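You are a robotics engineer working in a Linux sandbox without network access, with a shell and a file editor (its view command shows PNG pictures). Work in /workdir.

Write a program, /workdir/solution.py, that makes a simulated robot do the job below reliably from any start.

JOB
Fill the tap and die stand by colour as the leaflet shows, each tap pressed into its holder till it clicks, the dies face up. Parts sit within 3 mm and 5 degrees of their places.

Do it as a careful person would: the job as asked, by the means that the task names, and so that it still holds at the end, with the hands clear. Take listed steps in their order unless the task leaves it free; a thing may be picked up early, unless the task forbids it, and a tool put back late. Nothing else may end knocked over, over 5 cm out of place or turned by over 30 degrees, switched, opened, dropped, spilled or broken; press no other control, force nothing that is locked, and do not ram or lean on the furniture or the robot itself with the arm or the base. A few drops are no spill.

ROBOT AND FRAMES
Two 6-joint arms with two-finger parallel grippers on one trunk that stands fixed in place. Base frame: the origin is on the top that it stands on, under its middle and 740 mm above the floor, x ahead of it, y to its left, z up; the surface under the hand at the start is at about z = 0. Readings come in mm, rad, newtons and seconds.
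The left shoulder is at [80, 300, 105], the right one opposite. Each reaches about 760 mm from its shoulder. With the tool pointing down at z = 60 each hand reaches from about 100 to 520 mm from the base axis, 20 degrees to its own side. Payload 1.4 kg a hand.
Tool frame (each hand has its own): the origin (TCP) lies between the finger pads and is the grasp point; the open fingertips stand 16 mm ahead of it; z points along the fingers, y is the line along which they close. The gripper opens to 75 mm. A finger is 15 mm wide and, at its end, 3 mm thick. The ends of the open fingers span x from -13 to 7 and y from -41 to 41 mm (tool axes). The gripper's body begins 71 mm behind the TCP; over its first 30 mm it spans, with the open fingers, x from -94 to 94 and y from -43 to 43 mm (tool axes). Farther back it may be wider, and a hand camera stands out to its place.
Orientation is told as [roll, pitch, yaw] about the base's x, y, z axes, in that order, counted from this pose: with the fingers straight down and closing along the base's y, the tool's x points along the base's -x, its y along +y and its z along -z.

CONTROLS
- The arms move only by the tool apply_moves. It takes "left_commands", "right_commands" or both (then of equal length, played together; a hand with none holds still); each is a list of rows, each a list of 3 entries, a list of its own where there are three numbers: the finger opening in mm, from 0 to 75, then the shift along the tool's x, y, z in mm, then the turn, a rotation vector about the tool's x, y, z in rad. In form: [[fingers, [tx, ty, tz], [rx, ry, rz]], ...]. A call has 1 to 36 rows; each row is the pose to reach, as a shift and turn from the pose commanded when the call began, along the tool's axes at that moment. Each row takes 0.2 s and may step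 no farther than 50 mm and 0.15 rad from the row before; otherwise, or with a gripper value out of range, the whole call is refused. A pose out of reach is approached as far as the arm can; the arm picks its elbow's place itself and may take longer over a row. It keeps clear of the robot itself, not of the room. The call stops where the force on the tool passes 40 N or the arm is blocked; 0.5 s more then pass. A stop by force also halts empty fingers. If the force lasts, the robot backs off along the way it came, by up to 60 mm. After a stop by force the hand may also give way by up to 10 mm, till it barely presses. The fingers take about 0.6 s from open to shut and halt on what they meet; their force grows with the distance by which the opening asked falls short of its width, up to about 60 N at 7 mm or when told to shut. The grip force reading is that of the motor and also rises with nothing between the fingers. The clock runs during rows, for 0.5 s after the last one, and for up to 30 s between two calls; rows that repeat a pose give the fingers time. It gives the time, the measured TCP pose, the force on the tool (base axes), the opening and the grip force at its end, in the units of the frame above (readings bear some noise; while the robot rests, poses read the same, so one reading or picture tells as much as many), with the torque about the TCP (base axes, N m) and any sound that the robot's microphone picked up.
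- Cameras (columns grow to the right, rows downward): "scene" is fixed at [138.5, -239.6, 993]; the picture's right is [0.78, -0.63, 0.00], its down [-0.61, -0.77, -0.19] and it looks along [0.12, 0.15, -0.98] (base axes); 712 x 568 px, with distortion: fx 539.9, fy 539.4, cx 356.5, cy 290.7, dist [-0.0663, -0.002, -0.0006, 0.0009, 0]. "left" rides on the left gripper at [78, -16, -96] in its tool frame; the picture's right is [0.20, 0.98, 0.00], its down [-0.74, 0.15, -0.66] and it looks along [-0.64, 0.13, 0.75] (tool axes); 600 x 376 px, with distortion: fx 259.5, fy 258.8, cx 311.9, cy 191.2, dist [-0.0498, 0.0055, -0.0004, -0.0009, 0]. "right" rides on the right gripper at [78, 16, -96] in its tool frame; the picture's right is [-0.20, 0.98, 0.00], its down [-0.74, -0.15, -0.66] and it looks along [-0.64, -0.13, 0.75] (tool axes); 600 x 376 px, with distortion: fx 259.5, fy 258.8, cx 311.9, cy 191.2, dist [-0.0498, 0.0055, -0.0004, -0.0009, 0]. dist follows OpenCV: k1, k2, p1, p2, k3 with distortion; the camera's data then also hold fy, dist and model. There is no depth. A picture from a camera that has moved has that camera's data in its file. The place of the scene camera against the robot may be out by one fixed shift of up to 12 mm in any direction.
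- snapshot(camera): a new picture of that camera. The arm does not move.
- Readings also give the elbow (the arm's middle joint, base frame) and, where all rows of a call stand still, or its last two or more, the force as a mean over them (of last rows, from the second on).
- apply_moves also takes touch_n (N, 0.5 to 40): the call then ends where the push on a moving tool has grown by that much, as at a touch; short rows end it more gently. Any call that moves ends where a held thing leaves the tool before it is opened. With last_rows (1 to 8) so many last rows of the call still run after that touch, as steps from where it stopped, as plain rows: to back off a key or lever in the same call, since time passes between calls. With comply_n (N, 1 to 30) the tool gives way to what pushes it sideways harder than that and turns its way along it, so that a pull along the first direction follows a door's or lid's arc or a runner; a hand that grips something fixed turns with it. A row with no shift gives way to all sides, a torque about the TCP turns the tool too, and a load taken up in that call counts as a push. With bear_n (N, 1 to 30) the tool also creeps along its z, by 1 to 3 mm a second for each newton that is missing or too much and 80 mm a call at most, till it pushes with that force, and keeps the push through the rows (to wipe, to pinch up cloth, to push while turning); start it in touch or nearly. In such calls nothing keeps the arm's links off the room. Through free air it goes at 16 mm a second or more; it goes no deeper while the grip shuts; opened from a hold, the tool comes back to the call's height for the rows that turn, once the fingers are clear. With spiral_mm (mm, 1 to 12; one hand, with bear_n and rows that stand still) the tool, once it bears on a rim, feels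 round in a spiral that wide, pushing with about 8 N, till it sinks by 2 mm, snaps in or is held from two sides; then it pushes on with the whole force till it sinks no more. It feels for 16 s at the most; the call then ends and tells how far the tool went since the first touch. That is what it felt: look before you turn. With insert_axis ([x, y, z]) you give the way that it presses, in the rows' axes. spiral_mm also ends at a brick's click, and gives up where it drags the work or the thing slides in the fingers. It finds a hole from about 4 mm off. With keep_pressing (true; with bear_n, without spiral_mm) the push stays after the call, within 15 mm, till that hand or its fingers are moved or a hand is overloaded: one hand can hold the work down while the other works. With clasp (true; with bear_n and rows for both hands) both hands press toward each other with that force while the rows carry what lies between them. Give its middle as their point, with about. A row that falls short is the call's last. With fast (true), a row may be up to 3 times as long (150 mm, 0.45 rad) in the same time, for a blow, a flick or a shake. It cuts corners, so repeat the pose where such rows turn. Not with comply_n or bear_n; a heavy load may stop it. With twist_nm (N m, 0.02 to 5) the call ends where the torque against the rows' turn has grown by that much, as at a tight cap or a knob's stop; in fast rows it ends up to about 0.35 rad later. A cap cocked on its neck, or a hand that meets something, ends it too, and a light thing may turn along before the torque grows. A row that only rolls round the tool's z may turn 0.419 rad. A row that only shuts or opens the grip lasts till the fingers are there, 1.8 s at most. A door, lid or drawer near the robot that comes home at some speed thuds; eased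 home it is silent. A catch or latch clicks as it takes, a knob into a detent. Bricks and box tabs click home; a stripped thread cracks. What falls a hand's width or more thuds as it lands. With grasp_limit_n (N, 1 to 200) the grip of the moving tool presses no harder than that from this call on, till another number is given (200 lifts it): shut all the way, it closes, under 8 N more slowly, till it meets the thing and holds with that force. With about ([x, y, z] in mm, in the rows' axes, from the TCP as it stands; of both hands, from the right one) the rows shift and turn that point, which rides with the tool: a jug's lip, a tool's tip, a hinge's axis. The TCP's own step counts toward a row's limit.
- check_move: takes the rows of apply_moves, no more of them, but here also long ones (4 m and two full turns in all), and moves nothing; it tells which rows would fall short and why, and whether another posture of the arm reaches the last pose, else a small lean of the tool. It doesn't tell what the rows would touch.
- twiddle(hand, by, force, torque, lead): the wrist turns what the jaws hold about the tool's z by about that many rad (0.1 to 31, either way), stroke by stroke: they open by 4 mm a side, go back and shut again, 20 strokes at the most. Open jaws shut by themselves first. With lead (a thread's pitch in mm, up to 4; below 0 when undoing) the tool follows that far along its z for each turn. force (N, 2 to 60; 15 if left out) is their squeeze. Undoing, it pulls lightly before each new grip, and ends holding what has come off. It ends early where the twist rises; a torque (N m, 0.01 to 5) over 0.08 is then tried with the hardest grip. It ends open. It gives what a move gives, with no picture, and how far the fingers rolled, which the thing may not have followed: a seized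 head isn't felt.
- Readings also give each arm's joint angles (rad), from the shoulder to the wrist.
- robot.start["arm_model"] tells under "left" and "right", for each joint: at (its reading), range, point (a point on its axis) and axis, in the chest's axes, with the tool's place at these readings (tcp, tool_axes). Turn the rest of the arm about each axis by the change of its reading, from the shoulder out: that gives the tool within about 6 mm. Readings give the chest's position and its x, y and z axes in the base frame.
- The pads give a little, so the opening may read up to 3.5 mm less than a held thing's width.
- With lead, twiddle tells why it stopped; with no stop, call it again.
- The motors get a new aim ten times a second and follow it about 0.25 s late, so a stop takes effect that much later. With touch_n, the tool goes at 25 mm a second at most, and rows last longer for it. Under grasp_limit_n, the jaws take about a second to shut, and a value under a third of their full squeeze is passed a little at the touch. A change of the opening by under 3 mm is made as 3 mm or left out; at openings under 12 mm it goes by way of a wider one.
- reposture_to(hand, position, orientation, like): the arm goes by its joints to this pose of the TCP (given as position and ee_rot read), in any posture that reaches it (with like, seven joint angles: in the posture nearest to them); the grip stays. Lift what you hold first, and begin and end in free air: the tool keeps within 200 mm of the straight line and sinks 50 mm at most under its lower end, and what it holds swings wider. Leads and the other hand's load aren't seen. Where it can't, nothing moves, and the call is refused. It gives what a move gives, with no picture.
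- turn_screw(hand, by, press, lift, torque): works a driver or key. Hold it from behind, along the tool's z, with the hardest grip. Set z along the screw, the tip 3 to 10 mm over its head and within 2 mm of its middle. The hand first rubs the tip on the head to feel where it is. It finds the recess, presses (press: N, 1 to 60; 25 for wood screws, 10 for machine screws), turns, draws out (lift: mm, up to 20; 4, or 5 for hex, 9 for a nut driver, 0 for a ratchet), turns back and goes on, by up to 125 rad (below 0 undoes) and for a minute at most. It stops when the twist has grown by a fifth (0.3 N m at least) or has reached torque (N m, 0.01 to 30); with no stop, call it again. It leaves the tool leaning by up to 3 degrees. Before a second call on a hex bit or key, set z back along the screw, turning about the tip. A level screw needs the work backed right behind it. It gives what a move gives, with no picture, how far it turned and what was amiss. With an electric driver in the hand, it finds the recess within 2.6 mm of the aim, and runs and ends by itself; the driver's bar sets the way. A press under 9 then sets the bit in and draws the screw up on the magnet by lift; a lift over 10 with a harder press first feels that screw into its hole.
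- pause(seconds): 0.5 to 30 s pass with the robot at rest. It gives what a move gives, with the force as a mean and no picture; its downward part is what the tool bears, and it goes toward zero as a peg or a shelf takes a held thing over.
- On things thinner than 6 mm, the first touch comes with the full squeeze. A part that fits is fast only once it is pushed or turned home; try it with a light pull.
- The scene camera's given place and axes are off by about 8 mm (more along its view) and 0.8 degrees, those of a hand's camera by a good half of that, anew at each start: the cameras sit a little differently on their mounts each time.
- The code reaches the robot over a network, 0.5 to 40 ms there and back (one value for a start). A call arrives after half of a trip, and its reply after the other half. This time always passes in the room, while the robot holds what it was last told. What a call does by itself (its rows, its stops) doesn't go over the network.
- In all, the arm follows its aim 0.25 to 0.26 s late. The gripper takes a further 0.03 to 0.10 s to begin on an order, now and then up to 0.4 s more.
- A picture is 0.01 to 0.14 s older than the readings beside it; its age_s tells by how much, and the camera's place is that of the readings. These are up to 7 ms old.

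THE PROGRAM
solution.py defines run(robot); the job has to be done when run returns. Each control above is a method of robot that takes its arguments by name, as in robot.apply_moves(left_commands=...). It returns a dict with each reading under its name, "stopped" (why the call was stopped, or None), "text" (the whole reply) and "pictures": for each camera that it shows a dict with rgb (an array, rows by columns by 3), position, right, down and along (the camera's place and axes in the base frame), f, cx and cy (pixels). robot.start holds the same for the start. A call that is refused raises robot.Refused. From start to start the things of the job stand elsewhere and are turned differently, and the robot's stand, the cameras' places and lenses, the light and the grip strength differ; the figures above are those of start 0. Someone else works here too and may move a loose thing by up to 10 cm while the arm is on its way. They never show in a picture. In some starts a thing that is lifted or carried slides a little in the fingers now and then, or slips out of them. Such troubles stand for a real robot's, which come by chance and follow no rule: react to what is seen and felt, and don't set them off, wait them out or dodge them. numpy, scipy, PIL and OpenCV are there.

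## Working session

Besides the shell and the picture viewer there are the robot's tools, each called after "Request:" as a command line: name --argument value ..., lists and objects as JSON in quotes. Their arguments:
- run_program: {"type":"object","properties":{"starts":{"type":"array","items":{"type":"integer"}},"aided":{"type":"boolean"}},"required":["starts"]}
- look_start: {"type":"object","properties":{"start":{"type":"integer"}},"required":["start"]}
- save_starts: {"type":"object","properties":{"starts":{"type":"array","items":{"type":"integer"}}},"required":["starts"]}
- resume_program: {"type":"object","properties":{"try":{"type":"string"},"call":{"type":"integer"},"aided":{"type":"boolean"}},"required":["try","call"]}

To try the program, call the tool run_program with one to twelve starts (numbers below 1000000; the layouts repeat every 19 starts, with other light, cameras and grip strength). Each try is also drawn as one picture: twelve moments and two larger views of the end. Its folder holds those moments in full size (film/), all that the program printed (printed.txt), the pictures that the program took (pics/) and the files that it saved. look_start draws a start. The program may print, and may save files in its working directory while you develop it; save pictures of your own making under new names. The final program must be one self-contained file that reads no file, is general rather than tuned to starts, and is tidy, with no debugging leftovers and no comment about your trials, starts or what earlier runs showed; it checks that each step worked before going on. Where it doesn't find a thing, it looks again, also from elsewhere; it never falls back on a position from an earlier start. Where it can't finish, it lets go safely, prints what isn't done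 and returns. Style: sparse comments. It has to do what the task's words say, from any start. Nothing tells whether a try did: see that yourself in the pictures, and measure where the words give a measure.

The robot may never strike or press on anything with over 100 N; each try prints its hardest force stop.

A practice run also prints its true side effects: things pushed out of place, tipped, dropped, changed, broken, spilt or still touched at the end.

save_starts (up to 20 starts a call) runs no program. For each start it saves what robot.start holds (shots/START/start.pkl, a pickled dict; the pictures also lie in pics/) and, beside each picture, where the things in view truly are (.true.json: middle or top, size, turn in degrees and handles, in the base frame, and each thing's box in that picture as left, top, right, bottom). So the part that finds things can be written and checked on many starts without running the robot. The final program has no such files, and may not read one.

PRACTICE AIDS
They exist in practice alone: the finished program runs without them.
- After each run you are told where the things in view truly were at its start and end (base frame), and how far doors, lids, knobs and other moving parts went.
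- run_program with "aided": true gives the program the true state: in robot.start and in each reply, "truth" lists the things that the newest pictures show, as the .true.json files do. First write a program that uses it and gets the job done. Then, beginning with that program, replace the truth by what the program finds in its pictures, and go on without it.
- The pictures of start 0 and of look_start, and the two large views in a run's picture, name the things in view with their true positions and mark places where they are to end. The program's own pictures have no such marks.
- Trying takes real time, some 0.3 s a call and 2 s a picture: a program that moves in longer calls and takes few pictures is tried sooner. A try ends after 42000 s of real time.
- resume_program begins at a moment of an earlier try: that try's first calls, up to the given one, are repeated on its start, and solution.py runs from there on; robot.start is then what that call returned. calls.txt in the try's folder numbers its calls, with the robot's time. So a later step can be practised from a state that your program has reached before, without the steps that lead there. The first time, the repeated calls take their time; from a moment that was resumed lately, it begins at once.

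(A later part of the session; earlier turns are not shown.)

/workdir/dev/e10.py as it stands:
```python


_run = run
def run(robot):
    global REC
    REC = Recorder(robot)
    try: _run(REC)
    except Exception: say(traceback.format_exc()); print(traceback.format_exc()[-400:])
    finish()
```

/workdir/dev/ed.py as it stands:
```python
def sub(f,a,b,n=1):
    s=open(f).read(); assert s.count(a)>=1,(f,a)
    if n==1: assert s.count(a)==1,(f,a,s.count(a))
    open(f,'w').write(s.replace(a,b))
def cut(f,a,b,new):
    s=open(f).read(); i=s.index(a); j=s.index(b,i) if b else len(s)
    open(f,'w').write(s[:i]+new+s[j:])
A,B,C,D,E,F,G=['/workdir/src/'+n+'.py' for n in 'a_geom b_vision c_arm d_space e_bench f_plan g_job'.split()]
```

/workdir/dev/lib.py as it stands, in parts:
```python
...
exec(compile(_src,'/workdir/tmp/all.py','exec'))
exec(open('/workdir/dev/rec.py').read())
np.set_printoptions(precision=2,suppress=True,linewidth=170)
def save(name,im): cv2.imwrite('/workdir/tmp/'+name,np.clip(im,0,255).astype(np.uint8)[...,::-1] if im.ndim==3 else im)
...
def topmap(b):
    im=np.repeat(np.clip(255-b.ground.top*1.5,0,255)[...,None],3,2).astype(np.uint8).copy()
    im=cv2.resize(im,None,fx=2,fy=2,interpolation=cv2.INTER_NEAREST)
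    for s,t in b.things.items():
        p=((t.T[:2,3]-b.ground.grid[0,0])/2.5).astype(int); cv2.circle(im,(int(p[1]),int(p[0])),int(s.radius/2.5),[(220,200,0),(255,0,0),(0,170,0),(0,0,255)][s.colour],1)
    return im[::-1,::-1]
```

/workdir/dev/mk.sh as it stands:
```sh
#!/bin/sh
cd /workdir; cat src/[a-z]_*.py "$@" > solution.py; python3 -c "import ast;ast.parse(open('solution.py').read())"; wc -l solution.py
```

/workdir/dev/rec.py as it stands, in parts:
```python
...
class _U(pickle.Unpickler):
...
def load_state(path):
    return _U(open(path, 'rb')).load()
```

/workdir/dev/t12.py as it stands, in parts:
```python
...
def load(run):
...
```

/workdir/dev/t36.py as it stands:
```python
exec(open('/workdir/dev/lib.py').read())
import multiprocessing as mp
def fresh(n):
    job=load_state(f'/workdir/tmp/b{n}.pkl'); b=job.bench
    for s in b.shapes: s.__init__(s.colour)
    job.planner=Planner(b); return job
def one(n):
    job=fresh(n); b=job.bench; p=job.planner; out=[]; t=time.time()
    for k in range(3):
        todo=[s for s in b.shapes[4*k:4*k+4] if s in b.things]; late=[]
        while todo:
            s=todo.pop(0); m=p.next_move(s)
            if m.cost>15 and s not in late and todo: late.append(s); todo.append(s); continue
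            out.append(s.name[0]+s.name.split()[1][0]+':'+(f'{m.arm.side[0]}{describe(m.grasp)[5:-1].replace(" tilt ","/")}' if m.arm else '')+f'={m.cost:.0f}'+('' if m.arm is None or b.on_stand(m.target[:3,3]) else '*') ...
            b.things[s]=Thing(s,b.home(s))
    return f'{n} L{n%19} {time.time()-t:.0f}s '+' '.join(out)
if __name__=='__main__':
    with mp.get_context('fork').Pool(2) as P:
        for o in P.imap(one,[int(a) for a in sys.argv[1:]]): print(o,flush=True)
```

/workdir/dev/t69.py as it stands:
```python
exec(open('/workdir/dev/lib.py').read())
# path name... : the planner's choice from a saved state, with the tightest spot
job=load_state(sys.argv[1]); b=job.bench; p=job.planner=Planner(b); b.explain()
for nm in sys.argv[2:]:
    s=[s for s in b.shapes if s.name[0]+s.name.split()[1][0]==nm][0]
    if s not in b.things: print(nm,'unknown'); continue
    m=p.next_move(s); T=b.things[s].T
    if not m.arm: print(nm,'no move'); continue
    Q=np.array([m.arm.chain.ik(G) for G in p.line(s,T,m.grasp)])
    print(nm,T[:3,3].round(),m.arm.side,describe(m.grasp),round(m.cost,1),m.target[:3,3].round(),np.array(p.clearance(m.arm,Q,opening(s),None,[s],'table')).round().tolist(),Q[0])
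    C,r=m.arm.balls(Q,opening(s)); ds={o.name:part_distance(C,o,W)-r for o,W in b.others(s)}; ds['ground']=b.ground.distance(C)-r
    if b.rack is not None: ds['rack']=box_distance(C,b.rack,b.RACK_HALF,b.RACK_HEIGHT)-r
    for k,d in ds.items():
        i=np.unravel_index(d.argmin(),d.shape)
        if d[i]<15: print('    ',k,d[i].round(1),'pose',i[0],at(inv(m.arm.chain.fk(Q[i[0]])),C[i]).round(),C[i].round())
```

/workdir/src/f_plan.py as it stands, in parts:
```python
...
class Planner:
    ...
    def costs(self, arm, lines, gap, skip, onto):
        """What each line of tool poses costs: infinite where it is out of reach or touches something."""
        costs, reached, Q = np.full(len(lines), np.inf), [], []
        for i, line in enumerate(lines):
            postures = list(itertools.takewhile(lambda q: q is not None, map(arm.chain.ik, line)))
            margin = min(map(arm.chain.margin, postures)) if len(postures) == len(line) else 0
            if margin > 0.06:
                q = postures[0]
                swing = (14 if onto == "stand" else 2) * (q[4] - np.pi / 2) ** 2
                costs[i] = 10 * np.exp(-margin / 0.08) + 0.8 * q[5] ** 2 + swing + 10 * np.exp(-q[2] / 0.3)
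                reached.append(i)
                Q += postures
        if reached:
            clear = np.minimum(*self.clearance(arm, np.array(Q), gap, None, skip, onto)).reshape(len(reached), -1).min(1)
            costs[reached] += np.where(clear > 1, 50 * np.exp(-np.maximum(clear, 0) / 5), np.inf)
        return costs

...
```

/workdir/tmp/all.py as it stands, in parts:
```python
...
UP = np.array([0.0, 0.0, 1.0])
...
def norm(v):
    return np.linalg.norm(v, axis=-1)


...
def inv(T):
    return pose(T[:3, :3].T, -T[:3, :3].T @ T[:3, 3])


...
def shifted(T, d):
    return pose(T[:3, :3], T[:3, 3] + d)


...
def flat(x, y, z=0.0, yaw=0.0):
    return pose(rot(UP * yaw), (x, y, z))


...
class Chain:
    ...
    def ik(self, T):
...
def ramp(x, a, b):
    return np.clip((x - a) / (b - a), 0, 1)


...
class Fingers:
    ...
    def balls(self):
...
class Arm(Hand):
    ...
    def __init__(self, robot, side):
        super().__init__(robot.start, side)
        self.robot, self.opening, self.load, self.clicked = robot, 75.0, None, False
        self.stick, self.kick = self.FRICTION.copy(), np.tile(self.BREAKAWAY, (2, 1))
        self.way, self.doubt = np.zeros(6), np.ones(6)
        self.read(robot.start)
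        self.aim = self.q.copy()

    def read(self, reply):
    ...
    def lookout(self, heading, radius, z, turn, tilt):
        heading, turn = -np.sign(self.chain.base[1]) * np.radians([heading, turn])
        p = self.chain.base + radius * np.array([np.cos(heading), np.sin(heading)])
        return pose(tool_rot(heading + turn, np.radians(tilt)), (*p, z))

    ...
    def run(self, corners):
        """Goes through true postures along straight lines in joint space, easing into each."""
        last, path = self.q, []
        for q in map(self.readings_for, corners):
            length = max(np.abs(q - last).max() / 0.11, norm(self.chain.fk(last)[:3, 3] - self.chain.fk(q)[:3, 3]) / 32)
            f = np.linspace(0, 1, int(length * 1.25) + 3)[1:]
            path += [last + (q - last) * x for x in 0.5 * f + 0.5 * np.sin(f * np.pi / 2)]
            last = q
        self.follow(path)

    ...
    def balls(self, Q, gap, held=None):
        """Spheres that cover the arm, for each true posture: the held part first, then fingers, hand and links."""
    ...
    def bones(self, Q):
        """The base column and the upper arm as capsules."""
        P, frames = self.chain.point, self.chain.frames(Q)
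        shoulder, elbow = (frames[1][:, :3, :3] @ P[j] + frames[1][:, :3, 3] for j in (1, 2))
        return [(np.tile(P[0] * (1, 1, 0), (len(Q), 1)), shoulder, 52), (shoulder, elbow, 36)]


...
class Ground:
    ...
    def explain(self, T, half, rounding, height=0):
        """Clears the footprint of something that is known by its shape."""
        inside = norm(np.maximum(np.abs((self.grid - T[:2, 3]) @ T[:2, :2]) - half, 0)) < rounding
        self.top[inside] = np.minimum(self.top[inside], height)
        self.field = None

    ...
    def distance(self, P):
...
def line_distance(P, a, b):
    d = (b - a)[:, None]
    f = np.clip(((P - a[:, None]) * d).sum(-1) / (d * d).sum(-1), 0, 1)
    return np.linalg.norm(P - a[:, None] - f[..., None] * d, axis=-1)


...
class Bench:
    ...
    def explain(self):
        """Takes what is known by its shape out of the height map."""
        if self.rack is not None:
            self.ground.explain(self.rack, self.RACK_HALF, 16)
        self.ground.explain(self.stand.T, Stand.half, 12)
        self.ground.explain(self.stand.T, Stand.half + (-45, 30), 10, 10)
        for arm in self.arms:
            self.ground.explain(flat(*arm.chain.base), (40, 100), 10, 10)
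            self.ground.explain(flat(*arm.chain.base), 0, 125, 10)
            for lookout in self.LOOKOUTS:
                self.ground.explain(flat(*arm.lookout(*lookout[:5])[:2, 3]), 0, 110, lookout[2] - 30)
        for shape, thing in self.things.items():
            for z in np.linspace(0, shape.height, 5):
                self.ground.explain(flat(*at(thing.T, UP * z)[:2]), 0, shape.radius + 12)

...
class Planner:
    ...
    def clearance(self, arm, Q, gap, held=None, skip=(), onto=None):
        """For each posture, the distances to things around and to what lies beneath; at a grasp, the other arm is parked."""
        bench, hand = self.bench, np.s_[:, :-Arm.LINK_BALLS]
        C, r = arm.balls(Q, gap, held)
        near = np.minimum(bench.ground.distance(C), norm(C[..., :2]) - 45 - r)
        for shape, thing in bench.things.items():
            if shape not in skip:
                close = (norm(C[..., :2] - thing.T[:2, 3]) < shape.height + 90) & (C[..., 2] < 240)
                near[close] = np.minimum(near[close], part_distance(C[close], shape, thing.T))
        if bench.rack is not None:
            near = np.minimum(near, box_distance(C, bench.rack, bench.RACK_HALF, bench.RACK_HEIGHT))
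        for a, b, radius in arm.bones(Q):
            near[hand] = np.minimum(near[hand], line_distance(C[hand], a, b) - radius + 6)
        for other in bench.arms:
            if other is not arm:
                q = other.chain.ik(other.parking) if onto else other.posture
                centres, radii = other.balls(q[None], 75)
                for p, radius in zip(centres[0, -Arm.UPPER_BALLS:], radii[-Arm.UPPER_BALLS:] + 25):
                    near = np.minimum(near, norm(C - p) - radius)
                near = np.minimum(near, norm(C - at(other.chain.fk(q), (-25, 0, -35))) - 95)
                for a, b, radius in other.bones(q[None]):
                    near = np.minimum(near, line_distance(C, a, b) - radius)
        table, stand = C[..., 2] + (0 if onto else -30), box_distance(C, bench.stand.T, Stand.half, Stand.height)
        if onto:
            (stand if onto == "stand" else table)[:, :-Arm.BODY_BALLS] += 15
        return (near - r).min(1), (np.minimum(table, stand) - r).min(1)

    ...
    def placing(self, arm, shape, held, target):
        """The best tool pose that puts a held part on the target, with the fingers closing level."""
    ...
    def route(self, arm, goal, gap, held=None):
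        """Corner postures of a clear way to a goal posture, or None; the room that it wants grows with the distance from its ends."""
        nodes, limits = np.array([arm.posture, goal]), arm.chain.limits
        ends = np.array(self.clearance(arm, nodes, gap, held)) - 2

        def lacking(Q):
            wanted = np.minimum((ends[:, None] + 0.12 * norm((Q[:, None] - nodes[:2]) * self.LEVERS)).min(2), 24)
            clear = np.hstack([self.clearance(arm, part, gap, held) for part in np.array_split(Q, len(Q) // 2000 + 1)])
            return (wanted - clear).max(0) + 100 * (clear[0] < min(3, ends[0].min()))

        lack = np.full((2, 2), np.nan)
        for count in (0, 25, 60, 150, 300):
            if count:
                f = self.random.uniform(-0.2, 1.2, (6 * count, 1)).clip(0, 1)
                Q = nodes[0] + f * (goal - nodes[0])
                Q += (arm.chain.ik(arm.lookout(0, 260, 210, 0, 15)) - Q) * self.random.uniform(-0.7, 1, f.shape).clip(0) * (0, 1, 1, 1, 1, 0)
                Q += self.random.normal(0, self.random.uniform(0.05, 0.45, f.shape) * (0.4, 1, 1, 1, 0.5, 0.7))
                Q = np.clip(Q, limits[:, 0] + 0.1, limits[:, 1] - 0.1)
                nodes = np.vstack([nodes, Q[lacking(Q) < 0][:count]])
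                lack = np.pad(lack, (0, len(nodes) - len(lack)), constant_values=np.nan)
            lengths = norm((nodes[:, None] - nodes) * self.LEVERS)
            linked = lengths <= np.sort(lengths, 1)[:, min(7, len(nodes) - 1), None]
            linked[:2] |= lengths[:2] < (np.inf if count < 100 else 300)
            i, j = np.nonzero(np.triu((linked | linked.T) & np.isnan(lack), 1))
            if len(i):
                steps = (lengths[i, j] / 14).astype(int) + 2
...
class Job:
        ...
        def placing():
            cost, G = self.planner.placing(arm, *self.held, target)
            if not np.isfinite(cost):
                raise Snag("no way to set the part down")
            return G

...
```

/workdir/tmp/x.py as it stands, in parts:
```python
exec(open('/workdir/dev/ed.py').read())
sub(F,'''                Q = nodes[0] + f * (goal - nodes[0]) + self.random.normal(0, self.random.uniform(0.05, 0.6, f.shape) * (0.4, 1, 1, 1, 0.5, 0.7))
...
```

```bash
cd /workdir && export OMP_NUM_THREADS=1 OPENBLAS_NUM_THREADS=1; cat > dev/t70.py <<'E'
exec(open('/workdir/dev/lib.py').read())
run='/workdir/runs/023_start300/'
log=pickle.load(open(run+'log.pkl','rb'))
job=load_state(run+'state_148.pkl'); b=job.bench; p=job.planner=Planner(b); arm=b.arms[1]; s=b.shapes[3]
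for a in b.arms: a.read(log[187][2])
T=flat(16,131); held=inv(arm.T)@shifted(T,UP*12); b.things.pop(s)
cost,G=p.placing(arm,s,held,flat(135,-90)); G=shifted(G,UP*14); goal=arm.chain.ik(G)
print(cost,arm.posture,goal,np.array(p.clearance(arm,np.array([arm.posture,goal]),55,(s,held))))
for k in range(3):
    t=time.time(); r=p.route(arm,goal,55,(s,held)); print(None if r is None else r,p.worst,round(time.time()-t))
save('a.png',topmap(b))
E
python3 dev/t70.py
```

```text
3.8908870769921315 [ 2.19 -0.46  2.54  0.97  2.18  1.47] [ 1.2   0.46  1.62  0.99  0.92 -1.4 ] [[ -0.74  34.76]
 [-18.   -16.  ]]
None 100 2
None 100 2
None 100 2
```

View /workdir/tmp/a.png

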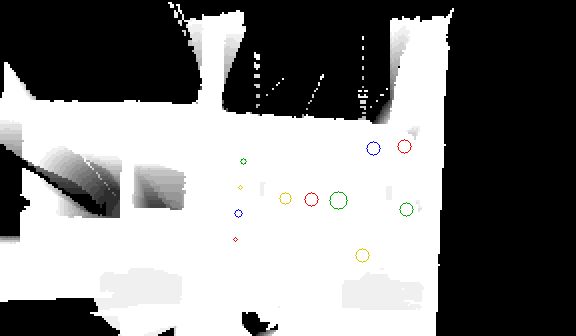

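```bash
cd /workdir && export OMP_NUM_THREADS=1 OPENBLAS_NUM_THREADS=1; python3 - <<'E'
exec(open('/workdir/dev/ed.py').read())
sub(E,"""        for arm in self.arms:
            self.ground.explain(flat(*arm.chain.base), (40, 100), 10, 10)
""","""        self.ground.explain(flat(-40, 0), (45, 340), 10, 60)
        for arm in self.arms:
            self.ground.explain(flat(*arm.chain.base), (40, 100), 10, 10)
""")
sub(E,'"""Takes what is known by its shape out of the height map."""','"""Takes what is known by its shape, and the room that the arms themselves take up, out of the height map."""')
E
sed -i 's/^T=flat(16,131)/b.explain(); T=flat(16,131)/' dev/t70.py; python3 dev/t70.py;  python3 dev/t69.py runs/023_start300/state_148.pkl bd; sed -i 's/job.planner=Planner(b); return job/job.planner=Planner(b); b.explain(); return job/' dev/t36.py;  python3 dev/t36.py 300 286 292 293 | cut -c1-100; cat dev/smoke.py
```

```text
3.8908870769921315 [ 2.19 -0.46  2.54  0.97  2.18  1.47] [ 1.2   0.46  1.62  0.99  0.92 -1.4 ] [[  7.38  34.76]
 [-18.   -16.  ]]
None 100 3
None 100 3
None 100 3
bd [ 34. 113.   0.] left (yaw 134 tilt -20) 14.4 [  90. -120.    0.] [[17.0, 23.0, 19.0, 22.0, 19.0], [25.0, 39.0, 39.0, 53.0, 67.0]] [ 2.26 -0.41  2.65  0.85  1.9  -1.69]
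300 L15 19s yd:l-4/20=6 rd:l-8/-10=13 gd:l-13/10=10* bd:l134/-20=14* yh:r-3/-10=6 rh:r-32/20=5 gh:r-
286 L1 25s yd:l95/0=10 rd:l-55/20=13 gd:l-13/27=9* bd:l-8/-20=21* yh:r-13/10=3 rh:r-37/0=3 gh:r-39/-
292 L7 25s yd:l1/10=4 rd:l19/-10=11 gd:r71/27=12 bd:l144/-10=17* yh:r-78/40=12* rh:r0/10=3 gh:r31/0=
293 L8 21s yd:l-39/10=5 rd:l16/10=8 gd:l3/36=10* bd:l-149/27=12* yh:r35/10=2 rh:r-14/10=4 gh:r3/0=4 
exec(open('/workdir/dev/lib.py').read())
run=sys.argv[1] if len(sys.argv)>1 else '013_start95'
class Loose(Replay):
    def __getattr__(s,name):
        def call(**kw):
            key=kw.get('camera') or list(kw)[0]
            for j in range(s.i+1,min(s.i+40,len(s.log))):
                n,k,r=s.log[j]
                if n==name and (k.get('camera') or list(k)[0])==key: s.i=j; return r
            raise KeyboardInterrupt
        return call
save_state=lambda job:None
REC=Recorder(Loose(run)); t=time.time()
try: Job(REC).work()
except KeyboardInterrupt: pass
print('\n'.join(NOTES[-int(sys.argv[2]) if len(sys.argv)>2 else -6:])); print(len(REC.log),time.time()-t)
```

```bash
cd /workdir && export OMP_NUM_THREADS=1 OPENBLAS_NUM_THREADS=1; python3 - <<'E'
exec(open('/workdir/dev/ed.py').read())
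sub(F,"""                Q += (arm.chain.ik(arm.lookout(0, 260, 210, 0, 15)) - Q) * self.random""","""                Q += (self.random.choice(drawn_in, len(Q)) - Q) * self.random""")
sub(F,"""        lack = np.full((2, 2), np.nan)
""","""        lack = np.full((2, 2), np.nan)
        drawn_in = [arm.chain.ik(arm.lookout(0, radius, z, 0, tilt)) for radius, z, tilt in ((260, 210, 15), (200, 250, 30))]
""")
E
python3 dev/t70.py; cat >> dev/t70.py <<'E'
for q in np.linspace(arm.posture,goal,12):
    q=q.copy(); q[1:5]=arm.chain.ik(arm.lookout(0,200,250,0,30))[1:5]
    C,r=arm.balls(q[None],55,(s,held)); d=norm(C[0,:,:2])-45-r
    print(q,np.array(p.clearance(arm,q[None],55,(s,held))).ravel().round(),d.min().round(),(b.ground.distance(C[0])-r).min().round(),[(line_distance(C[:,:-8],a,bb)-rad+6-r[:-8]).min().round() for a,bb,rad in arm.bones(q[None])])
E
python3 dev/t70.py | tail -12
```

```text
3.8908870769921315 [ 2.19 -0.46  2.54  0.97  2.18  1.47] [ 1.2   0.46  1.62  0.99  0.92 -1.4 ] [[  7.38  34.76]
 [-18.   -16.  ]]
None 100 3
None 100 3
None 100 3
[ 2.19 -0.42  1.69  1.37  1.58  1.47] [ 21. 194.] 42.0 48.0 [np.float64(191.0), np.float64(181.0)]
[ 2.1  -0.42  1.69  1.37  1.58  1.21] [  3. 190.] 31.0 40.0 [np.float64(182.0), np.float64(172.0)]
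[ 2.01 -0.42  1.69  1.37  1.58  0.95] [-12. 186.] 21.0 33.0 [np.float64(173.0), np.float64(167.0)]
[ 1.92 -0.42  1.69  1.37  1.58  0.69] [-24. 184.] 11.0 25.0 [np.float64(163.0), np.float64(147.0)]
[ 1.83 -0.42  1.69  1.37  1.58  0.43] [-33. 184.] 5.0 18.0 [np.float64(157.0), np.float64(116.0)]
[ 1.74 -0.42  1.69  1.37  1.58  0.16] [-36. 184.] 2.0 11.0 [np.float64(140.0), np.float64(93.0)]
[ 1.65 -0.42  1.69  1.37  1.58 -0.1 ] [-33. 185.] 3.0 5.0 [np.float64(133.0), np.float64(82.0)]
[ 1.56 -0.42  1.69  1.37  1.58 -0.36] [-25. 185.] 9.0 0.0 [np.float64(137.0), np.float64(88.0)]
[ 1.47 -0.42  1.69  1.37  1.58 -0.62] [-13. 187.] 20.0 -3.0 [np.float64(153.0), np.float64(109.0)]
[ 1.38 -0.42  1.69  1.37  1.58 -0.88] [ -6. 191.] 36.0 -6.0 [np.float64(174.0), np.float64(139.0)]
[ 1.29 -0.42  1.69  1.37  1.58 -1.14] [ -7. 195.] 53.0 -7.0 [np.float64(181.0), np.float64(171.0)]
[ 1.2  -0.42  1.69  1.37  1.58 -1.4 ] [ -8. 201.] 68.0 -8.0 [np.float64(189.0), np.float64(178.0)]
```

```bash
cd /workdir && export OMP_NUM_THREADS=1 OPENBLAS_NUM_THREADS=1; python3 - <<'E'
exec(open('/workdir/dev/ed.py').read())
sub(F,"norm(C[..., :2]) - 45 - r)","norm(C[..., :2]) - 50)")
sub(E,"flat(-40, 0), (45, 340), 10, 60)","flat(-30, 20), (50, 420), 10, 60)")
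E
python3 dev/t70.py
```

```text
0.341822092403548 [ 2.19 -0.46  2.54  0.97  2.18  1.47] [ 1.32  0.16  2.08  0.3   1.38 -0.19] [[  7.38  37.67]
 [-18.   -16.  ]]
None 100 3
None 100 3
[[ 1.89 -0.69  2.07  1.44  1.78  1.11]
 [ 1.88 -0.67  1.8   1.44  1.7   1.08]
 [ 1.96 -0.62  1.44  1.44  1.91  0.77]
 [ 1.55 -0.4   1.34  1.44  2.1   0.24]
 [ 1.2  -0.15  1.48  0.69  1.55 -0.  ]
 [ 1.32  0.16  2.08  0.3   1.38 -0.19]] 6.789035797119141 4
[ 2.19 -0.42  1.69  1.37  1.58  1.47] [ 37. 194.] 42.0 65.0 [np.float64(191.0), np.float64(181.0)]
[ 2.11 -0.42  1.69  1.37  1.58  1.32] [ 24. 191.] 29.0 58.0 [np.float64(186.0), np.float64(175.0)]
[ 2.03 -0.42  1.69  1.37  1.58  1.17] [ 12. 189.] 17.0 51.0 [np.float64(181.0), np.float64(171.0)]
[ 1.95 -0.42  1.69  1.37  1.58  1.02] [  0. 187.] 5.0 45.0 [np.float64(176.0), np.float64(168.0)]
[ 1.87 -0.42  1.69  1.37  1.58  0.86] [ -9. 186.] -4.0 39.0 [np.float64(170.0), np.float64(167.0)]
[ 1.8  -0.42  1.69  1.37  1.58  0.71] [-16. 185.] -11.0 34.0 [np.float64(164.0), np.float64(151.0)]
[ 1.72 -0.42  1.69  1.37  1.58  0.56] [-19. 184.] -14.0 29.0 [np.float64(159.0), np.float64(132.0)]
[ 1.64 -0.42  1.69  1.37  1.58  0.41] [-17. 184.] -12.0 25.0 [np.float64(157.0), np.float64(115.0)]
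[ 1.56 -0.42  1.69  1.37  1.58  0.26] [-11. 185.] -6.0 23.0 [np.float64(146.0), np.float64(100.0)]
[ 1.48 -0.42  1.69  1.37  1.58  0.11] [ -1. 185.] 4.0 21.0 [np.float64(138.0), np.float64(89.0)]
[ 1.4  -0.42  1.69  1.37  1.58 -0.04] [ 11. 186.] 16.0 21.0 [np.float64(133.0), np.float64(83.0)]
[ 1.32 -0.42  1.69  1.37  1.58 -0.19] [ 21. 186.] 30.0 21.0 [np.float64(133.0), np.float64(82.0)]
```

```bash
cd /workdir && export OMP_NUM_THREADS=1 OPENBLAS_NUM_THREADS=1; grep -n "drawn_in" src/f_plan.py; python3 - <<'E'
exec(open('/workdir/dev/ed.py').read())
sub(F,"((260, 210, 15), (200, 250, 30))","((260, 210, 15), (150, 270, 32))")
sub(F,"""                costs[i] = 10 * np.exp(-margin / 0.08) + 0.8 * q[5] ** 2 + swing + 10 * np.exp(-q[2] / 0.3)
""","""                past_mast = 5 * ramp(q[0] * np.sign(arm.chain.base[1]), 1.4, 1.8)
                costs[i] = 10 * np.exp(-margin / 0.08) + 0.8 * q[5] ** 2 + swing + 10 * np.exp(-q[2] / 0.3) + past_mast
""")
E
sed -i 's/arm.lookout(0,200,250,0,30)/arm.lookout(0,150,270,0,32)/' dev/t70.py; python3 dev/t70.py | cut -c1-110; python3 - <<'E'
exec(open('/workdir/dev/lib.py').read())
job=load_state('/workdir/tmp/b300.pkl')
for a in job.bench.arms: print(a.side,a.chain.ik(a.lookout(80,230,200,0,10)))
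E
```

```text
228:        drawn_in = [arm.chain.ik(arm.lookout(0, radius, z, 0, tilt)) for radius, z, tilt in ((260, 210, 15), (200, 250, 30))]
233:                Q += (self.random.choice(drawn_in, len(Q)) - Q) * self.random.uniform(-0.7, 1, f.shape).clip(0) * (0, 1, 1, 1, 1, 0)
0.341822092403548 [ 2.19 -0.46  2.54  0.97  2.18  1.47] [ 1.32  0.16  2.08  0.3   1.38 -0.19] [[  7.38  37.67]
 [-18.   -16.  ]]
None 100 4
None 100 4
None 100 4
[ 2.19 -0.56  1.65  1.51  1.58  1.47] [ 60. 216.] 65.0 64.0 [np.float64(172.0), np.float64(161.0)]
[ 2.11 -0.56  1.65  1.51  1.58  1.32] [ 52. 214.] 57.0 54.0 [np.float64(165.0), np.float64(156.0)]
[ 2.03 -0.56  1.65  1.51  1.58  1.17] [ 45. 211.] 51.0 45.0 [np.float64(158.0), np.float64(151.0)]
[ 1.95 -0.56  1.65  1.51  1.58  1.02] [ 35. 209.] 46.0 35.0 [np.float64(152.0), np.float64(148.0)]
[ 1.87 -0.56  1.65  1.51  1.58  0.86] [ 26. 208.] 42.0 26.0 [np.float64(146.0), np.float64(147.0)]
[ 1.8  -0.56  1.65  1.51  1.58  0.71] [ 17. 207.] 39.0 17.0 [np.float64(141.0), np.float64(137.0)]
[ 1.72 -0.56  1.65  1.51  1.58  0.56] [  8. 206.] 39.0 8.0 [np.float64(137.0), np.float64(118.0)]
[ 1.64 -0.56  1.65  1.51  1.58  0.41] [  1. 206.] 40.0 1.0 [np.float64(134.0), np.float64(101.0)]
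[ 1.56 -0.56  1.65  1.51  1.58  0.26] [ -6. 206.] 43.0 -6.0 [np.float64(133.0), np.float64(85.0)]
[ 1.48 -0.56  1.65  1.51  1.58  0.11] [-10. 207.] 48.0 -10.0 [np.float64(131.0), np.float64(74.0)]
[ 1.4  -0.56  1.65  1.51  1.58 -0.04] [-11. 207.] 54.0 -11.0 [np.float64(132.0), np.float64(67.0)]
[ 1.32 -0.56  1.65  1.51  1.58 -0.19] [ -9. 207.] 62.0 -9.0 [np.float64(133.0), np.float64(67.0)]
right [ 1.38 -0.11  1.61  1.46  1.56 -0.01]
left [ 1.38 -0.1   1.61  1.46  1.55 -0.02]
```

```bash
cd /workdir && export OMP_NUM_THREADS=1 OPENBLAS_NUM_THREADS=1; python3 - <<'E'
exec(open('/workdir/dev/ed.py').read())
sub(F,"ramp(q[0] * np.sign(arm.chain.base[1]), 1.4, 1.8)","ramp(q[0], 1.4, 1.8)")
sub(F,"Q = np.clip(Q, limits[:, 0] + 0.1, limits[:, 1] - 0.1)","Q = np.vstack([arm.came_by, np.clip(Q, limits[:, 0] + 0.1, limits[:, 1] - 0.1)])")
sub(C,"""        last, path = self.q, []
        for q in map(self.readings_for, corners):""","""        last, path, self.came_by = self.q, [], np.array(corners)
        for q in map(self.readings_for, corners):""")
sub(C,"        self.aim = self.q.copy()\n","        self.aim, self.came_by = self.q.copy(), self.q[None]\n")
E
python3 - <<'E'
s=open('/workdir/dev/rec.py').read()
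s=s.replace("    return _U(open(path, 'rb')).load()","    job = _U(open(path, 'rb')).load()\n    for a in job.bench.arms: a.came_by = a.q[None]\n    return job")
open('/workdir/dev/rec.py','w').write(s)
E
python3 dev/t36.py 300 286 292 293 | cut -c1-100; python3 dev/smoke.py 015_start203 2; sh dev/mk.sh dev/rec.py dev/e10.py
```

```text
300 L15 20s yd:l-4/20=6 rd:l-8/-10=13 gd:l-13/10=8* bd:l-1/-10=11* yh:r-3/-10=6 rh:r-32/20=5 gh:r-3/
286 L1 25s yd:l95/0=10 rd:l-55/20=13 gd:l-25/10=8* bd:l7/-10=15* yh:r-13/10=3 rh:r-37/0=3 gh:r-39/-1
292 L7 24s yd:l1/10=4 rd:l19/-10=11 gd:r71/27=12* bd:l136/-10=18* yh:r-78/40=12* rh:r0/10=3 gh:r31/0
293 L8 16s yd:l-39/10=5 rd:l16/10=8 gd:l-8/40=9* bd:r23/0=5 yh:r35/10=2 rh:r-14/10=4 gh:r3/0=4 bh:r-
  47   TRUE yellow banded die [526.0, 75.0, 6.0] tilt 0 [0.0, 11.0]
  47 red die right (yaw 87 tilt 20) 6.7 [ 338.47 -166.13   22.  ]
50 43.60087513923645
2223 solution.py
```

Request:
run_program --starts '[319,295,297,298]' --aided true

```text
start 319: the program ran to its end; ended at 788 s after 633 calls; force stops 0; side effects: none; picture: runs/025_start319/film.png
truly, at the start (base frame, mm): yellow tap holder middle [163.0, -246.0, 23.0], turned -96.0 degrees; yellow banded die middle [466.0, 190.0, 6.0], turned 85.0 degrees; red tap holder middle [437.0, -343.0, 23.0], turned 8.0 degrees; red banded die middle [280.0, 145.0, 7.0], turned -102.0 degrees; green tap holder middle [279.0, -352.0, 23.0], turned -157.0 degrees; green banded die middle [383.0, 155.0, 9.0], turned -84.0 degrees; blue tap holder middle [431.0, -265.0, 23.0], turned -86.0 degrees; blue banded die middle [44.0, 110.0, 11.0], turned 98.0 degrees; yellow ringed tap middle [323.0, 63.0, 49.0], turned -94.0 degrees; red ringed tap middle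 [193.0, 72.0, 54.0], turned -94.0 degrees; green ringed tap middle [388.0, 59.0, 61.0], turned -94.0 degrees; blue ringed tap middle [258.0, 68.0, 64.0], turned -94.0 degrees; knurled nut middle [307.0, 388.0, 86.0], turned -90.0 degrees; scrap tray middle [307.0, 261.0, 15.0], turned -90.0 degrees; chaser middle [331.0, 409.0, 45.0], turned -45.0 degrees; pipe guide middle [307.0, 433.0, 77.0], turned -90.0 degrees
truly, at the end (base frame, mm): yellow tap holder middle [357.0, -50.0, 29.0], turned -137.0 degrees; yellow banded die middle [296.0, -50.0, 27.0], turned 30.0 degrees; red tap holder middle [357.0, -116.0, 29.0], turned 69.0 degrees; red banded die middle [297.0, -115.0, 29.0], turned -166.0 degrees; green tap holder middle [357.0, -182.0, 29.0], turned 157.0 degrees; green banded die middle [297.0, -182.0, 31.0], turned -175.0 degrees; blue tap holder middle [357.0, -254.0, 29.0], turned 166.0 degrees; blue banded die middle [297.0, -254.0, 33.0], turned 61.0 degrees; yellow ringed tap middle [357.0, -50.0, 72.0], turned -136.0 degrees; red ringed tap middle [357.0, -116.0, 77.0], turned -134.0 degrees; green ringed tap middle [357.0, -182.0, 84.0], turned -121.0 degrees; blue ringed tap middle [357.0, -254.0, 87.0], turned -147.0 degrees; knurled nut middle [307.0, 388.0, 86.0], turned -90.0 degrees; pipe guide middle [307.0, 433.0, 77.0], turned -90.0 degrees; chaser middle [283.0, 409.0, 45.0], turned -135.0 degrees; die head cover middle [307.0, 433.0, 71.0], turned -90.0 degrees
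All dies, holders and taps are in place.
real time 901

start 295: the program ran to its end; ended at 768 s after 527 calls; force stops 0; side effects: none; picture: runs/025_start295/film.png
truly, at the start (base frame, mm): yellow tap holder middle [328.0, -430.0, 23.0], turned -158.0 degrees; yellow banded die middle [526.0, -21.0, 6.0], turned 164.0 degrees; red tap holder middle [585.0, -405.0, 23.0], turned -6.0 degrees; red banded die middle [299.0, 68.0, 7.0], turned -9.0 degrees; green tap holder middle [154.0, -330.0, 23.0], turned 20.0 degrees; green banded die middle [412.0, 89.0, 9.0], turned -102.0 degrees; blue tap holder middle [446.0, -428.0, 23.0], turned -121.0 degrees; blue banded die middle [211.0, 96.0, 11.0], turned 150.0 degrees; yellow ringed tap middle [402.0, 6.0, 49.0], turned -90.0 degrees; red ringed tap middle [272.0, 6.0, 54.0], turned -90.0 degrees; green ringed tap middle [467.0, 6.0, 61.0], turned -90.0 degrees; blue ringed tap middle [337.0, 6.0, 64.0], turned -90.0 degrees; knurled nut middle [357.0, 338.0, 86.0], turned -90.0 degrees; pipe guide middle [357.0, 383.0, 77.0], turned -90.0 degrees; die head cover middle [357.0, 383.0, 71.0], turned -90.0 degrees; chaser middle [381.0, 407.0, 45.0], turned 45.0 degrees
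truly, at the end (base frame, mm): yellow tap holder middle [407.0, -100.0, 29.0], turned -73.0 degrees; yellow banded die middle [347.0, -100.0, 27.0], turned -161.0 degrees; red tap holder middle [407.0, -165.0, 29.0], turned 29.0 degrees; red banded die middle [347.0, -165.0, 29.0], turned -76.0 degrees; green tap holder middle [407.0, -232.0, 29.0], turned 36.0 degrees; green banded die middle [347.0, -232.0, 31.0], turned -58.0 degrees; blue tap holder middle [407.0, -304.0, 29.0], turned -53.0 degrees; blue banded die middle [347.0, -304.0, 33.0], turned 43.0 degrees; yellow ringed tap middle [407.0, -100.0, 72.0], turned -89.0 degrees; red ringed tap middle [407.0, -165.0, 77.0], turned -151.0 degrees; green ringed tap middle [407.0, -232.0, 84.0], turned -114.0 degrees; blue ringed tap middle [407.0, -304.0, 87.0], turned -139.0 degrees; scrap tray middle [357.0, 211.0, 15.0], turned -90.0 degrees; draining block middle [370.0, 6.0, 14.0], turned -90.0 degrees; die head leaflet middle [666.0, 328.0, 133.0], turned -90.0 degrees; tap set leaflet middle [675.0, -158.0, 133.0], turned -90.0 degrees
All dies, holders and taps are in place.
real time 833

start 297: the program ran to its end; ended at 569 s after 458 calls; force stops 0; side effects: none; picture: runs/025_start297/film.png
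truly, at the start (base frame, mm): yellow tap holder middle [221.0, -611.0, 23.0], turned 133.0 degrees; yellow banded die middle [528.0, -105.0, 6.0], turned -128.0 degrees; red tap holder middle [484.0, -591.0, 23.0], turned 113.0 degrees; red banded die middle [286.0, -110.0, 7.0], turned 42.0 degrees; green banded die middle [404.0, -111.0, 9.0], turned -94.0 degrees; blue tap holder middle [347.0, -615.0, 23.0], turned 85.0 degrees; blue banded die middle [149.0, -135.0, 11.0], turned -131.0 degrees; yellow ringed tap middle [400.0, -197.0, 49.0], turned -92.0 degrees; red ringed tap middle [270.0, -192.0, 54.0], turned -92.0 degrees; green ringed tap middle [465.0, -199.0, 61.0], turned -92.0 degrees; blue ringed tap middle [335.0, -194.0, 64.0], turned -92.0 degrees; knurled nut middle [357.0, 228.0, 86.0], turned -90.0 degrees; pipe guide middle [357.0, 183.0, 77.0], turned -90.0 degrees; die head cover middle [357.0, 183.0, 71.0], turned -90.0 degrees; draining block middle [368.0, -196.0, 14.0], turned -92.0 degrees; chaser middle [381.0, 159.0, 45.0], turned -45.0 degrees
truly, at the end (base frame, mm): yellow tap holder middle [407.0, -300.0, 29.0], turned -125.0 degrees; yellow banded die middle [347.0, -300.0, 27.0], turned 59.0 degrees; red tap holder middle [407.0, -365.0, 29.0], turned 101.0 degrees; red banded die middle [347.0, -365.0, 29.0], turned -12.0 degrees; green tap holder middle [407.0, -432.0, 29.0], turned -62.0 degrees; green banded die middle [347.0, -432.0, 31.0], turned -137.0 degrees; blue tap holder middle [407.0, -504.0, 29.0], turned 54.0 degrees; blue banded die middle [347.0, -504.0, 33.0], turned 128.0 degrees; yellow ringed tap middle [407.0, -300.0, 72.0], turned -155.0 degrees; red ringed tap middle [407.0, -365.0, 77.0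], turned -102.0 degrees; green ringed tap middle [407.0, -432.0, 84.0], turned -127.0 degrees; blue ringed tap middle [407.0, -504.0, 87.0], turned -146.0 degrees; knurled nut middle [357.0, 228.0, 86.0], turned -90.0 degrees; planet pin middle [250.0, 385.0, 36.0], turned -90.0 degrees; planet pin middle [250.0, 432.0, 36.0], turned -90.0 degrees; die head cover middle [357.0, 183.0, 71.0], turned -90.0 degrees
All dies, holders and taps are in place.
real time 629

start 298: the program ran to its end; ended at 649 s after 493 calls; force stops 0; side effects: none; picture: runs/025_start298/film.png
truly, at the start (base frame, mm): yellow tap holder middle [334.0, -374.0, 23.0], turned 25.0 degrees; yellow banded die middle [526.0, 75.0, 6.0], turned -61.0 degrees; red tap holder middle [484.0, -220.0, 23.0], turned 6.0 degrees; red banded die middle [372.0, 81.0, 7.0], turned -126.0 degrees; green tap holder middle [245.0, -314.0, 23.0], turned 23.0 degrees; green banded die middle [448.0, 78.0, 9.0], turned -88.0 degrees; blue tap holder middle [492.0, -365.0, 23.0], turned -115.0 degrees; blue banded die middle [163.0, -25.0, 11.0], turned 43.0 degrees; yellow ringed tap middle [383.0, 9.0, 49.0], turned -89.0 degrees; red ringed tap middle [253.0, 8.0, 54.0], turned -89.0 degrees; green ringed tap middle [448.0, 10.0, 61.0], turned -89.0 degrees; blue ringed tap middle [318.0, 8.0, 64.0], turned -89.0 degrees; knurled nut middle [357.0, 338.0, 86.0], turned -90.0 degrees; pipe guide middle [357.0, 383.0, 77.0], turned -90.0 degrees; die head cover middle [357.0, 383.0, 71.0], turned -90.0 degrees; chaser middle [333.0, 359.0, 45.0], turned -135.0 degrees
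truly, at the end (base frame, mm): yellow tap holder middle [407.0, -100.0, 29.0], turned 118.0 degrees; yellow banded die middle [347.0, -101.0, 27.0], turned -54.0 degrees; red tap holder middle [407.0, -165.0, 29.0], turned -32.0 degrees; red banded die middle [347.0, -165.0, 29.0], turned 173.0 degrees; green tap holder middle [406.0, -232.0, 29.0], turned 2.0 degrees; green banded die middle [347.0, -232.0, 31.0], turned -49.0 degrees; blue tap holder middle [407.0, -304.0, 29.0], turned -95.0 degrees; blue banded die middle [347.0, -304.0, 33.0], turned -112.0 degrees; yellow ringed tap middle [407.0, -100.0, 72.0], turned -92.0 degrees; red ringed tap middle [407.0, -165.0, 77.0], turned -157.0 degrees; green ringed tap middle [406.0, -232.0, 84.0], turned -114.0 degrees; blue ringed tap middle [407.0, -304.0, 87.0], turned -141.0 degrees; knurled nut middle [357.0, 338.0, 86.0], turned -90.0 degrees; pipe guide middle [357.0, 383.0, 77.0], turned -90.0 degrees; chaser middle [333.0, 359.0, 45.0], turned -135.0 degrees; die head cover middle [357.0, 383.0, 71.0], turned -90.0 degrees
All dies, holders and taps are in place.
real time 736
```

```bash
cd /workdir && cat dev/sum.py; python3 dev/sum.py 025 110 | head -120
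```

```text
import sys,glob,re,pickle,collections
for d in sorted(glob.glob(f'/workdir/runs/{sys.argv[1]}_*')):
    try: L=open(d+'/notes.txt').read().split('\n')
    except Exception: print(d,'no notes'); continue
    print('==',d.split('/')[-1],open(d+'/printed.txt').read().strip().replace('\n',' | ')[-300:])
    out=[];cur=None
    for l in L:
        m=re.match(r'\s*(\d+) (\w+ (die|holder|tap)) (left|right) \((.*?)\) (\S+) (\[.*\])',l)
        if m: cur=dict(n=m[1],name=m[2],arm=m[4][0],g=m[5].replace('yaw ','').replace(' tilt ','/'),cost=m[6],miss=0,low=0,ev=[],f=''); out.append(cur); continue
        if cur is None: continue
        if ' miss [' in l: cur['miss']+=1
        if 'lower -5' in l: cur['low']+=1
        if ' press ' in l: cur['f']=l.split()[2]+('c' if 'True' in l else '!')
        if 'SNAG' in l or 'SLID' in l or 'found' in l or 'REMARK' in l and 'snap' not in l: cur['ev'].append(' '.join(l.split())[:int(sys.argv[2]) if len(sys.argv)>2 else 70])
        if 'seated?' in l and (float(l.split()[4])<0.6 or float(l.split()[7])>1.8): cur['ev'].append('S'+'/'.join(l.split()[i] for i in(4,7,8)))
    print('; '.join(f"{c['n']} {c['name'][0]}{c['name'].split()[1][0]} {c['arm']}{c['g']} c{c['cost']} m{c['miss']} l{c['low']} {c['f']} {' '.join(c['ev'])}" for c in out)[:2500])
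== 025_start295 All dies, holders and taps are in place. | real time 833
42 rd r94/10 c7.3 m2 l1  ; 65 gd r24/20 c7.5 m0 l0  67 SNAG the part is not where it was 76 found [322.4 86.5 9. ] 0; 76 gd r7/10 c7.3 m2 l1  ; 98 bd r70/10 c3.0 m2 l1  ; 130 yd r99/44 c22.1 m0 l0  139 SNAG the arm met something; 139 yd r-84/-20 c26.4 m0 l0  153 SLID 0.95 29 [-3.2 0. -0.3] [ -0.5 -371. -0.3]; 161 yd r58/0 c3.6 m4 l1  ; 192 yh r-51/48 c8.8 m0 l0  ; 209 yh r73/10 c1.8 m2 l1  S0.54/0.7/0.3; 240 gh r-52/-10 c10.1 m3 l1  ; 268 bh r-67/40 c9.0 m0 l0  279 SLID 0.87 33 [ 3. -0.1 -0.8] [ 5.2 89.5 -5.3]; 286 bh r73/10 c1.7 m2 l1  ; 311 rh r12/40 c23.4 m0 l0  ; 331 rh r73/10 c3.5 m3 l1  ; 356 yt r30/20 c3.7 m5 l1 14.4c ; 409 rt r80/10 c3.1 m3 l1 18.8c ; 448 gt r37/27 c5.7 m3 l1 23.2c ; 488 bt r48/20 c2.7 m2 l1 18.8c 
== 025_start297 All dies, holders and taps are in place. | real time 629
42 yd r139/-10 c9.3 m2 l1  ; 68 rd r42/10 c3.5 m3 l1  ; 92 gd r6/0 c3.4 m4 l1  ; 120 bd r53/0 c2.2 m2 l1  ; 146 yh r-88/48 c8.8 m0 l0  157 SLID 0.98 39 [-1. 0.1 1.2] [-11.2 -15.4 11.4]; 167 yh r42/10 c1.7 m3 l1  ; 196 rh r-35/20 c6.4 m3 l1  ; 231 gh r-106/10 c2.7 m3 l1  ; 266 bh r35/0 c6.6 m3 l1  ; 298 yt r65/10 c2.8 m3 l1 18.8c ; 337 rt r5/10 c2.8 m3 l1 32.0c 347 SLID 0.86 33 [ 2.2 -0.5 3.3] [ 0.9 83.4 1.4] 372 SLID 0.89 32 [ -3.5 0.7 -11.9] [ -5.2 -26.2 0.2]; 376 gt r14/20 c2.7 m3 l1 23.2c ; 412 bt r22/20 c2.8 m4 l1 18.8c 
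== 025_start298 All dies, holders and taps are in place. | real time 736
42 yd l-50/20 c7.3 m3 l1  ; 71 rd r87/20 c6.7 m3 l1  ; 101 gd l-102/32 c11.1 m0 l0  ; 129 gd l-96/20 c9.8 m0 l0  ; 149 gd r75/10 c3.3 m2 l1  ; 172 bd r94/0 c3.3 m2 l1  ; 192 yh r-75/10 c4.3 m3 l1  ; 222 rh r-1/10 c3.9 m3 l1  ; 257 gh r-16/0 c2.5 m2 l1  ; 284 bh r-21/20 c3.8 m3 l1  ; 315 yt r31/20 c3.6 m3 l1 18.8c ; 355 rt r82/10 c2.9 m4 l1 27.6c ; 406 gt r38/27 c5.5 m4 l1 18.8c ; 449 bt r50/20 c2.7 m3 l1 23.2c 
== 025_start319 All dies, holders and taps are in place. | real time 901
42 yd l-4/20 c7.1 m3 l1  ; 74 rd l3/20 c10.6 m4 l1  ; 101 gd l-13/10 c8.1 m0 l0  112 SLID 0.97 49 [3.5 0.1 7.4] [-5.3 48.4 1.6]; 126 gd l-101/20 c10.2 m0 l0  ; 146 gd r75/0 c4.0 m2 l1  ; 174 bd l9/-10 c13.1 m0 l0  ; 193 bd r71/10 c3.8 m3 l1  ; 221 yh r-2/-10 c6.6 m3 l1  ; 251 rh r-32/20 c5.1 m3 l1  ; 278 gh r8/0 c2.5 m3 l1  ; 309 bh r104/0 c6.0 m3 l1  ; 334 yt r78/20 c3.4 m25 l8 14.4c 342 SLID 0.88 33 [-4.2 -0.2 0.3] [ 6.4 -81.4 -1. ] 346 SLID 0.87 36 [10. 0.6 -1. ] [-12.9 232.5 8.1] 347 SNAG the part has turned in the fingers; 509 rt r71/10 c2.7 m3 l1 18.8c ; 552 gt r48/20 c3.5 m2 l1 18.8c S0.54/1.3/0.4; 588 bt r62/20 c2.8 m3 l1 18.8c S0.86/1.9/0.4 S0.0/0.0/0.0
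```

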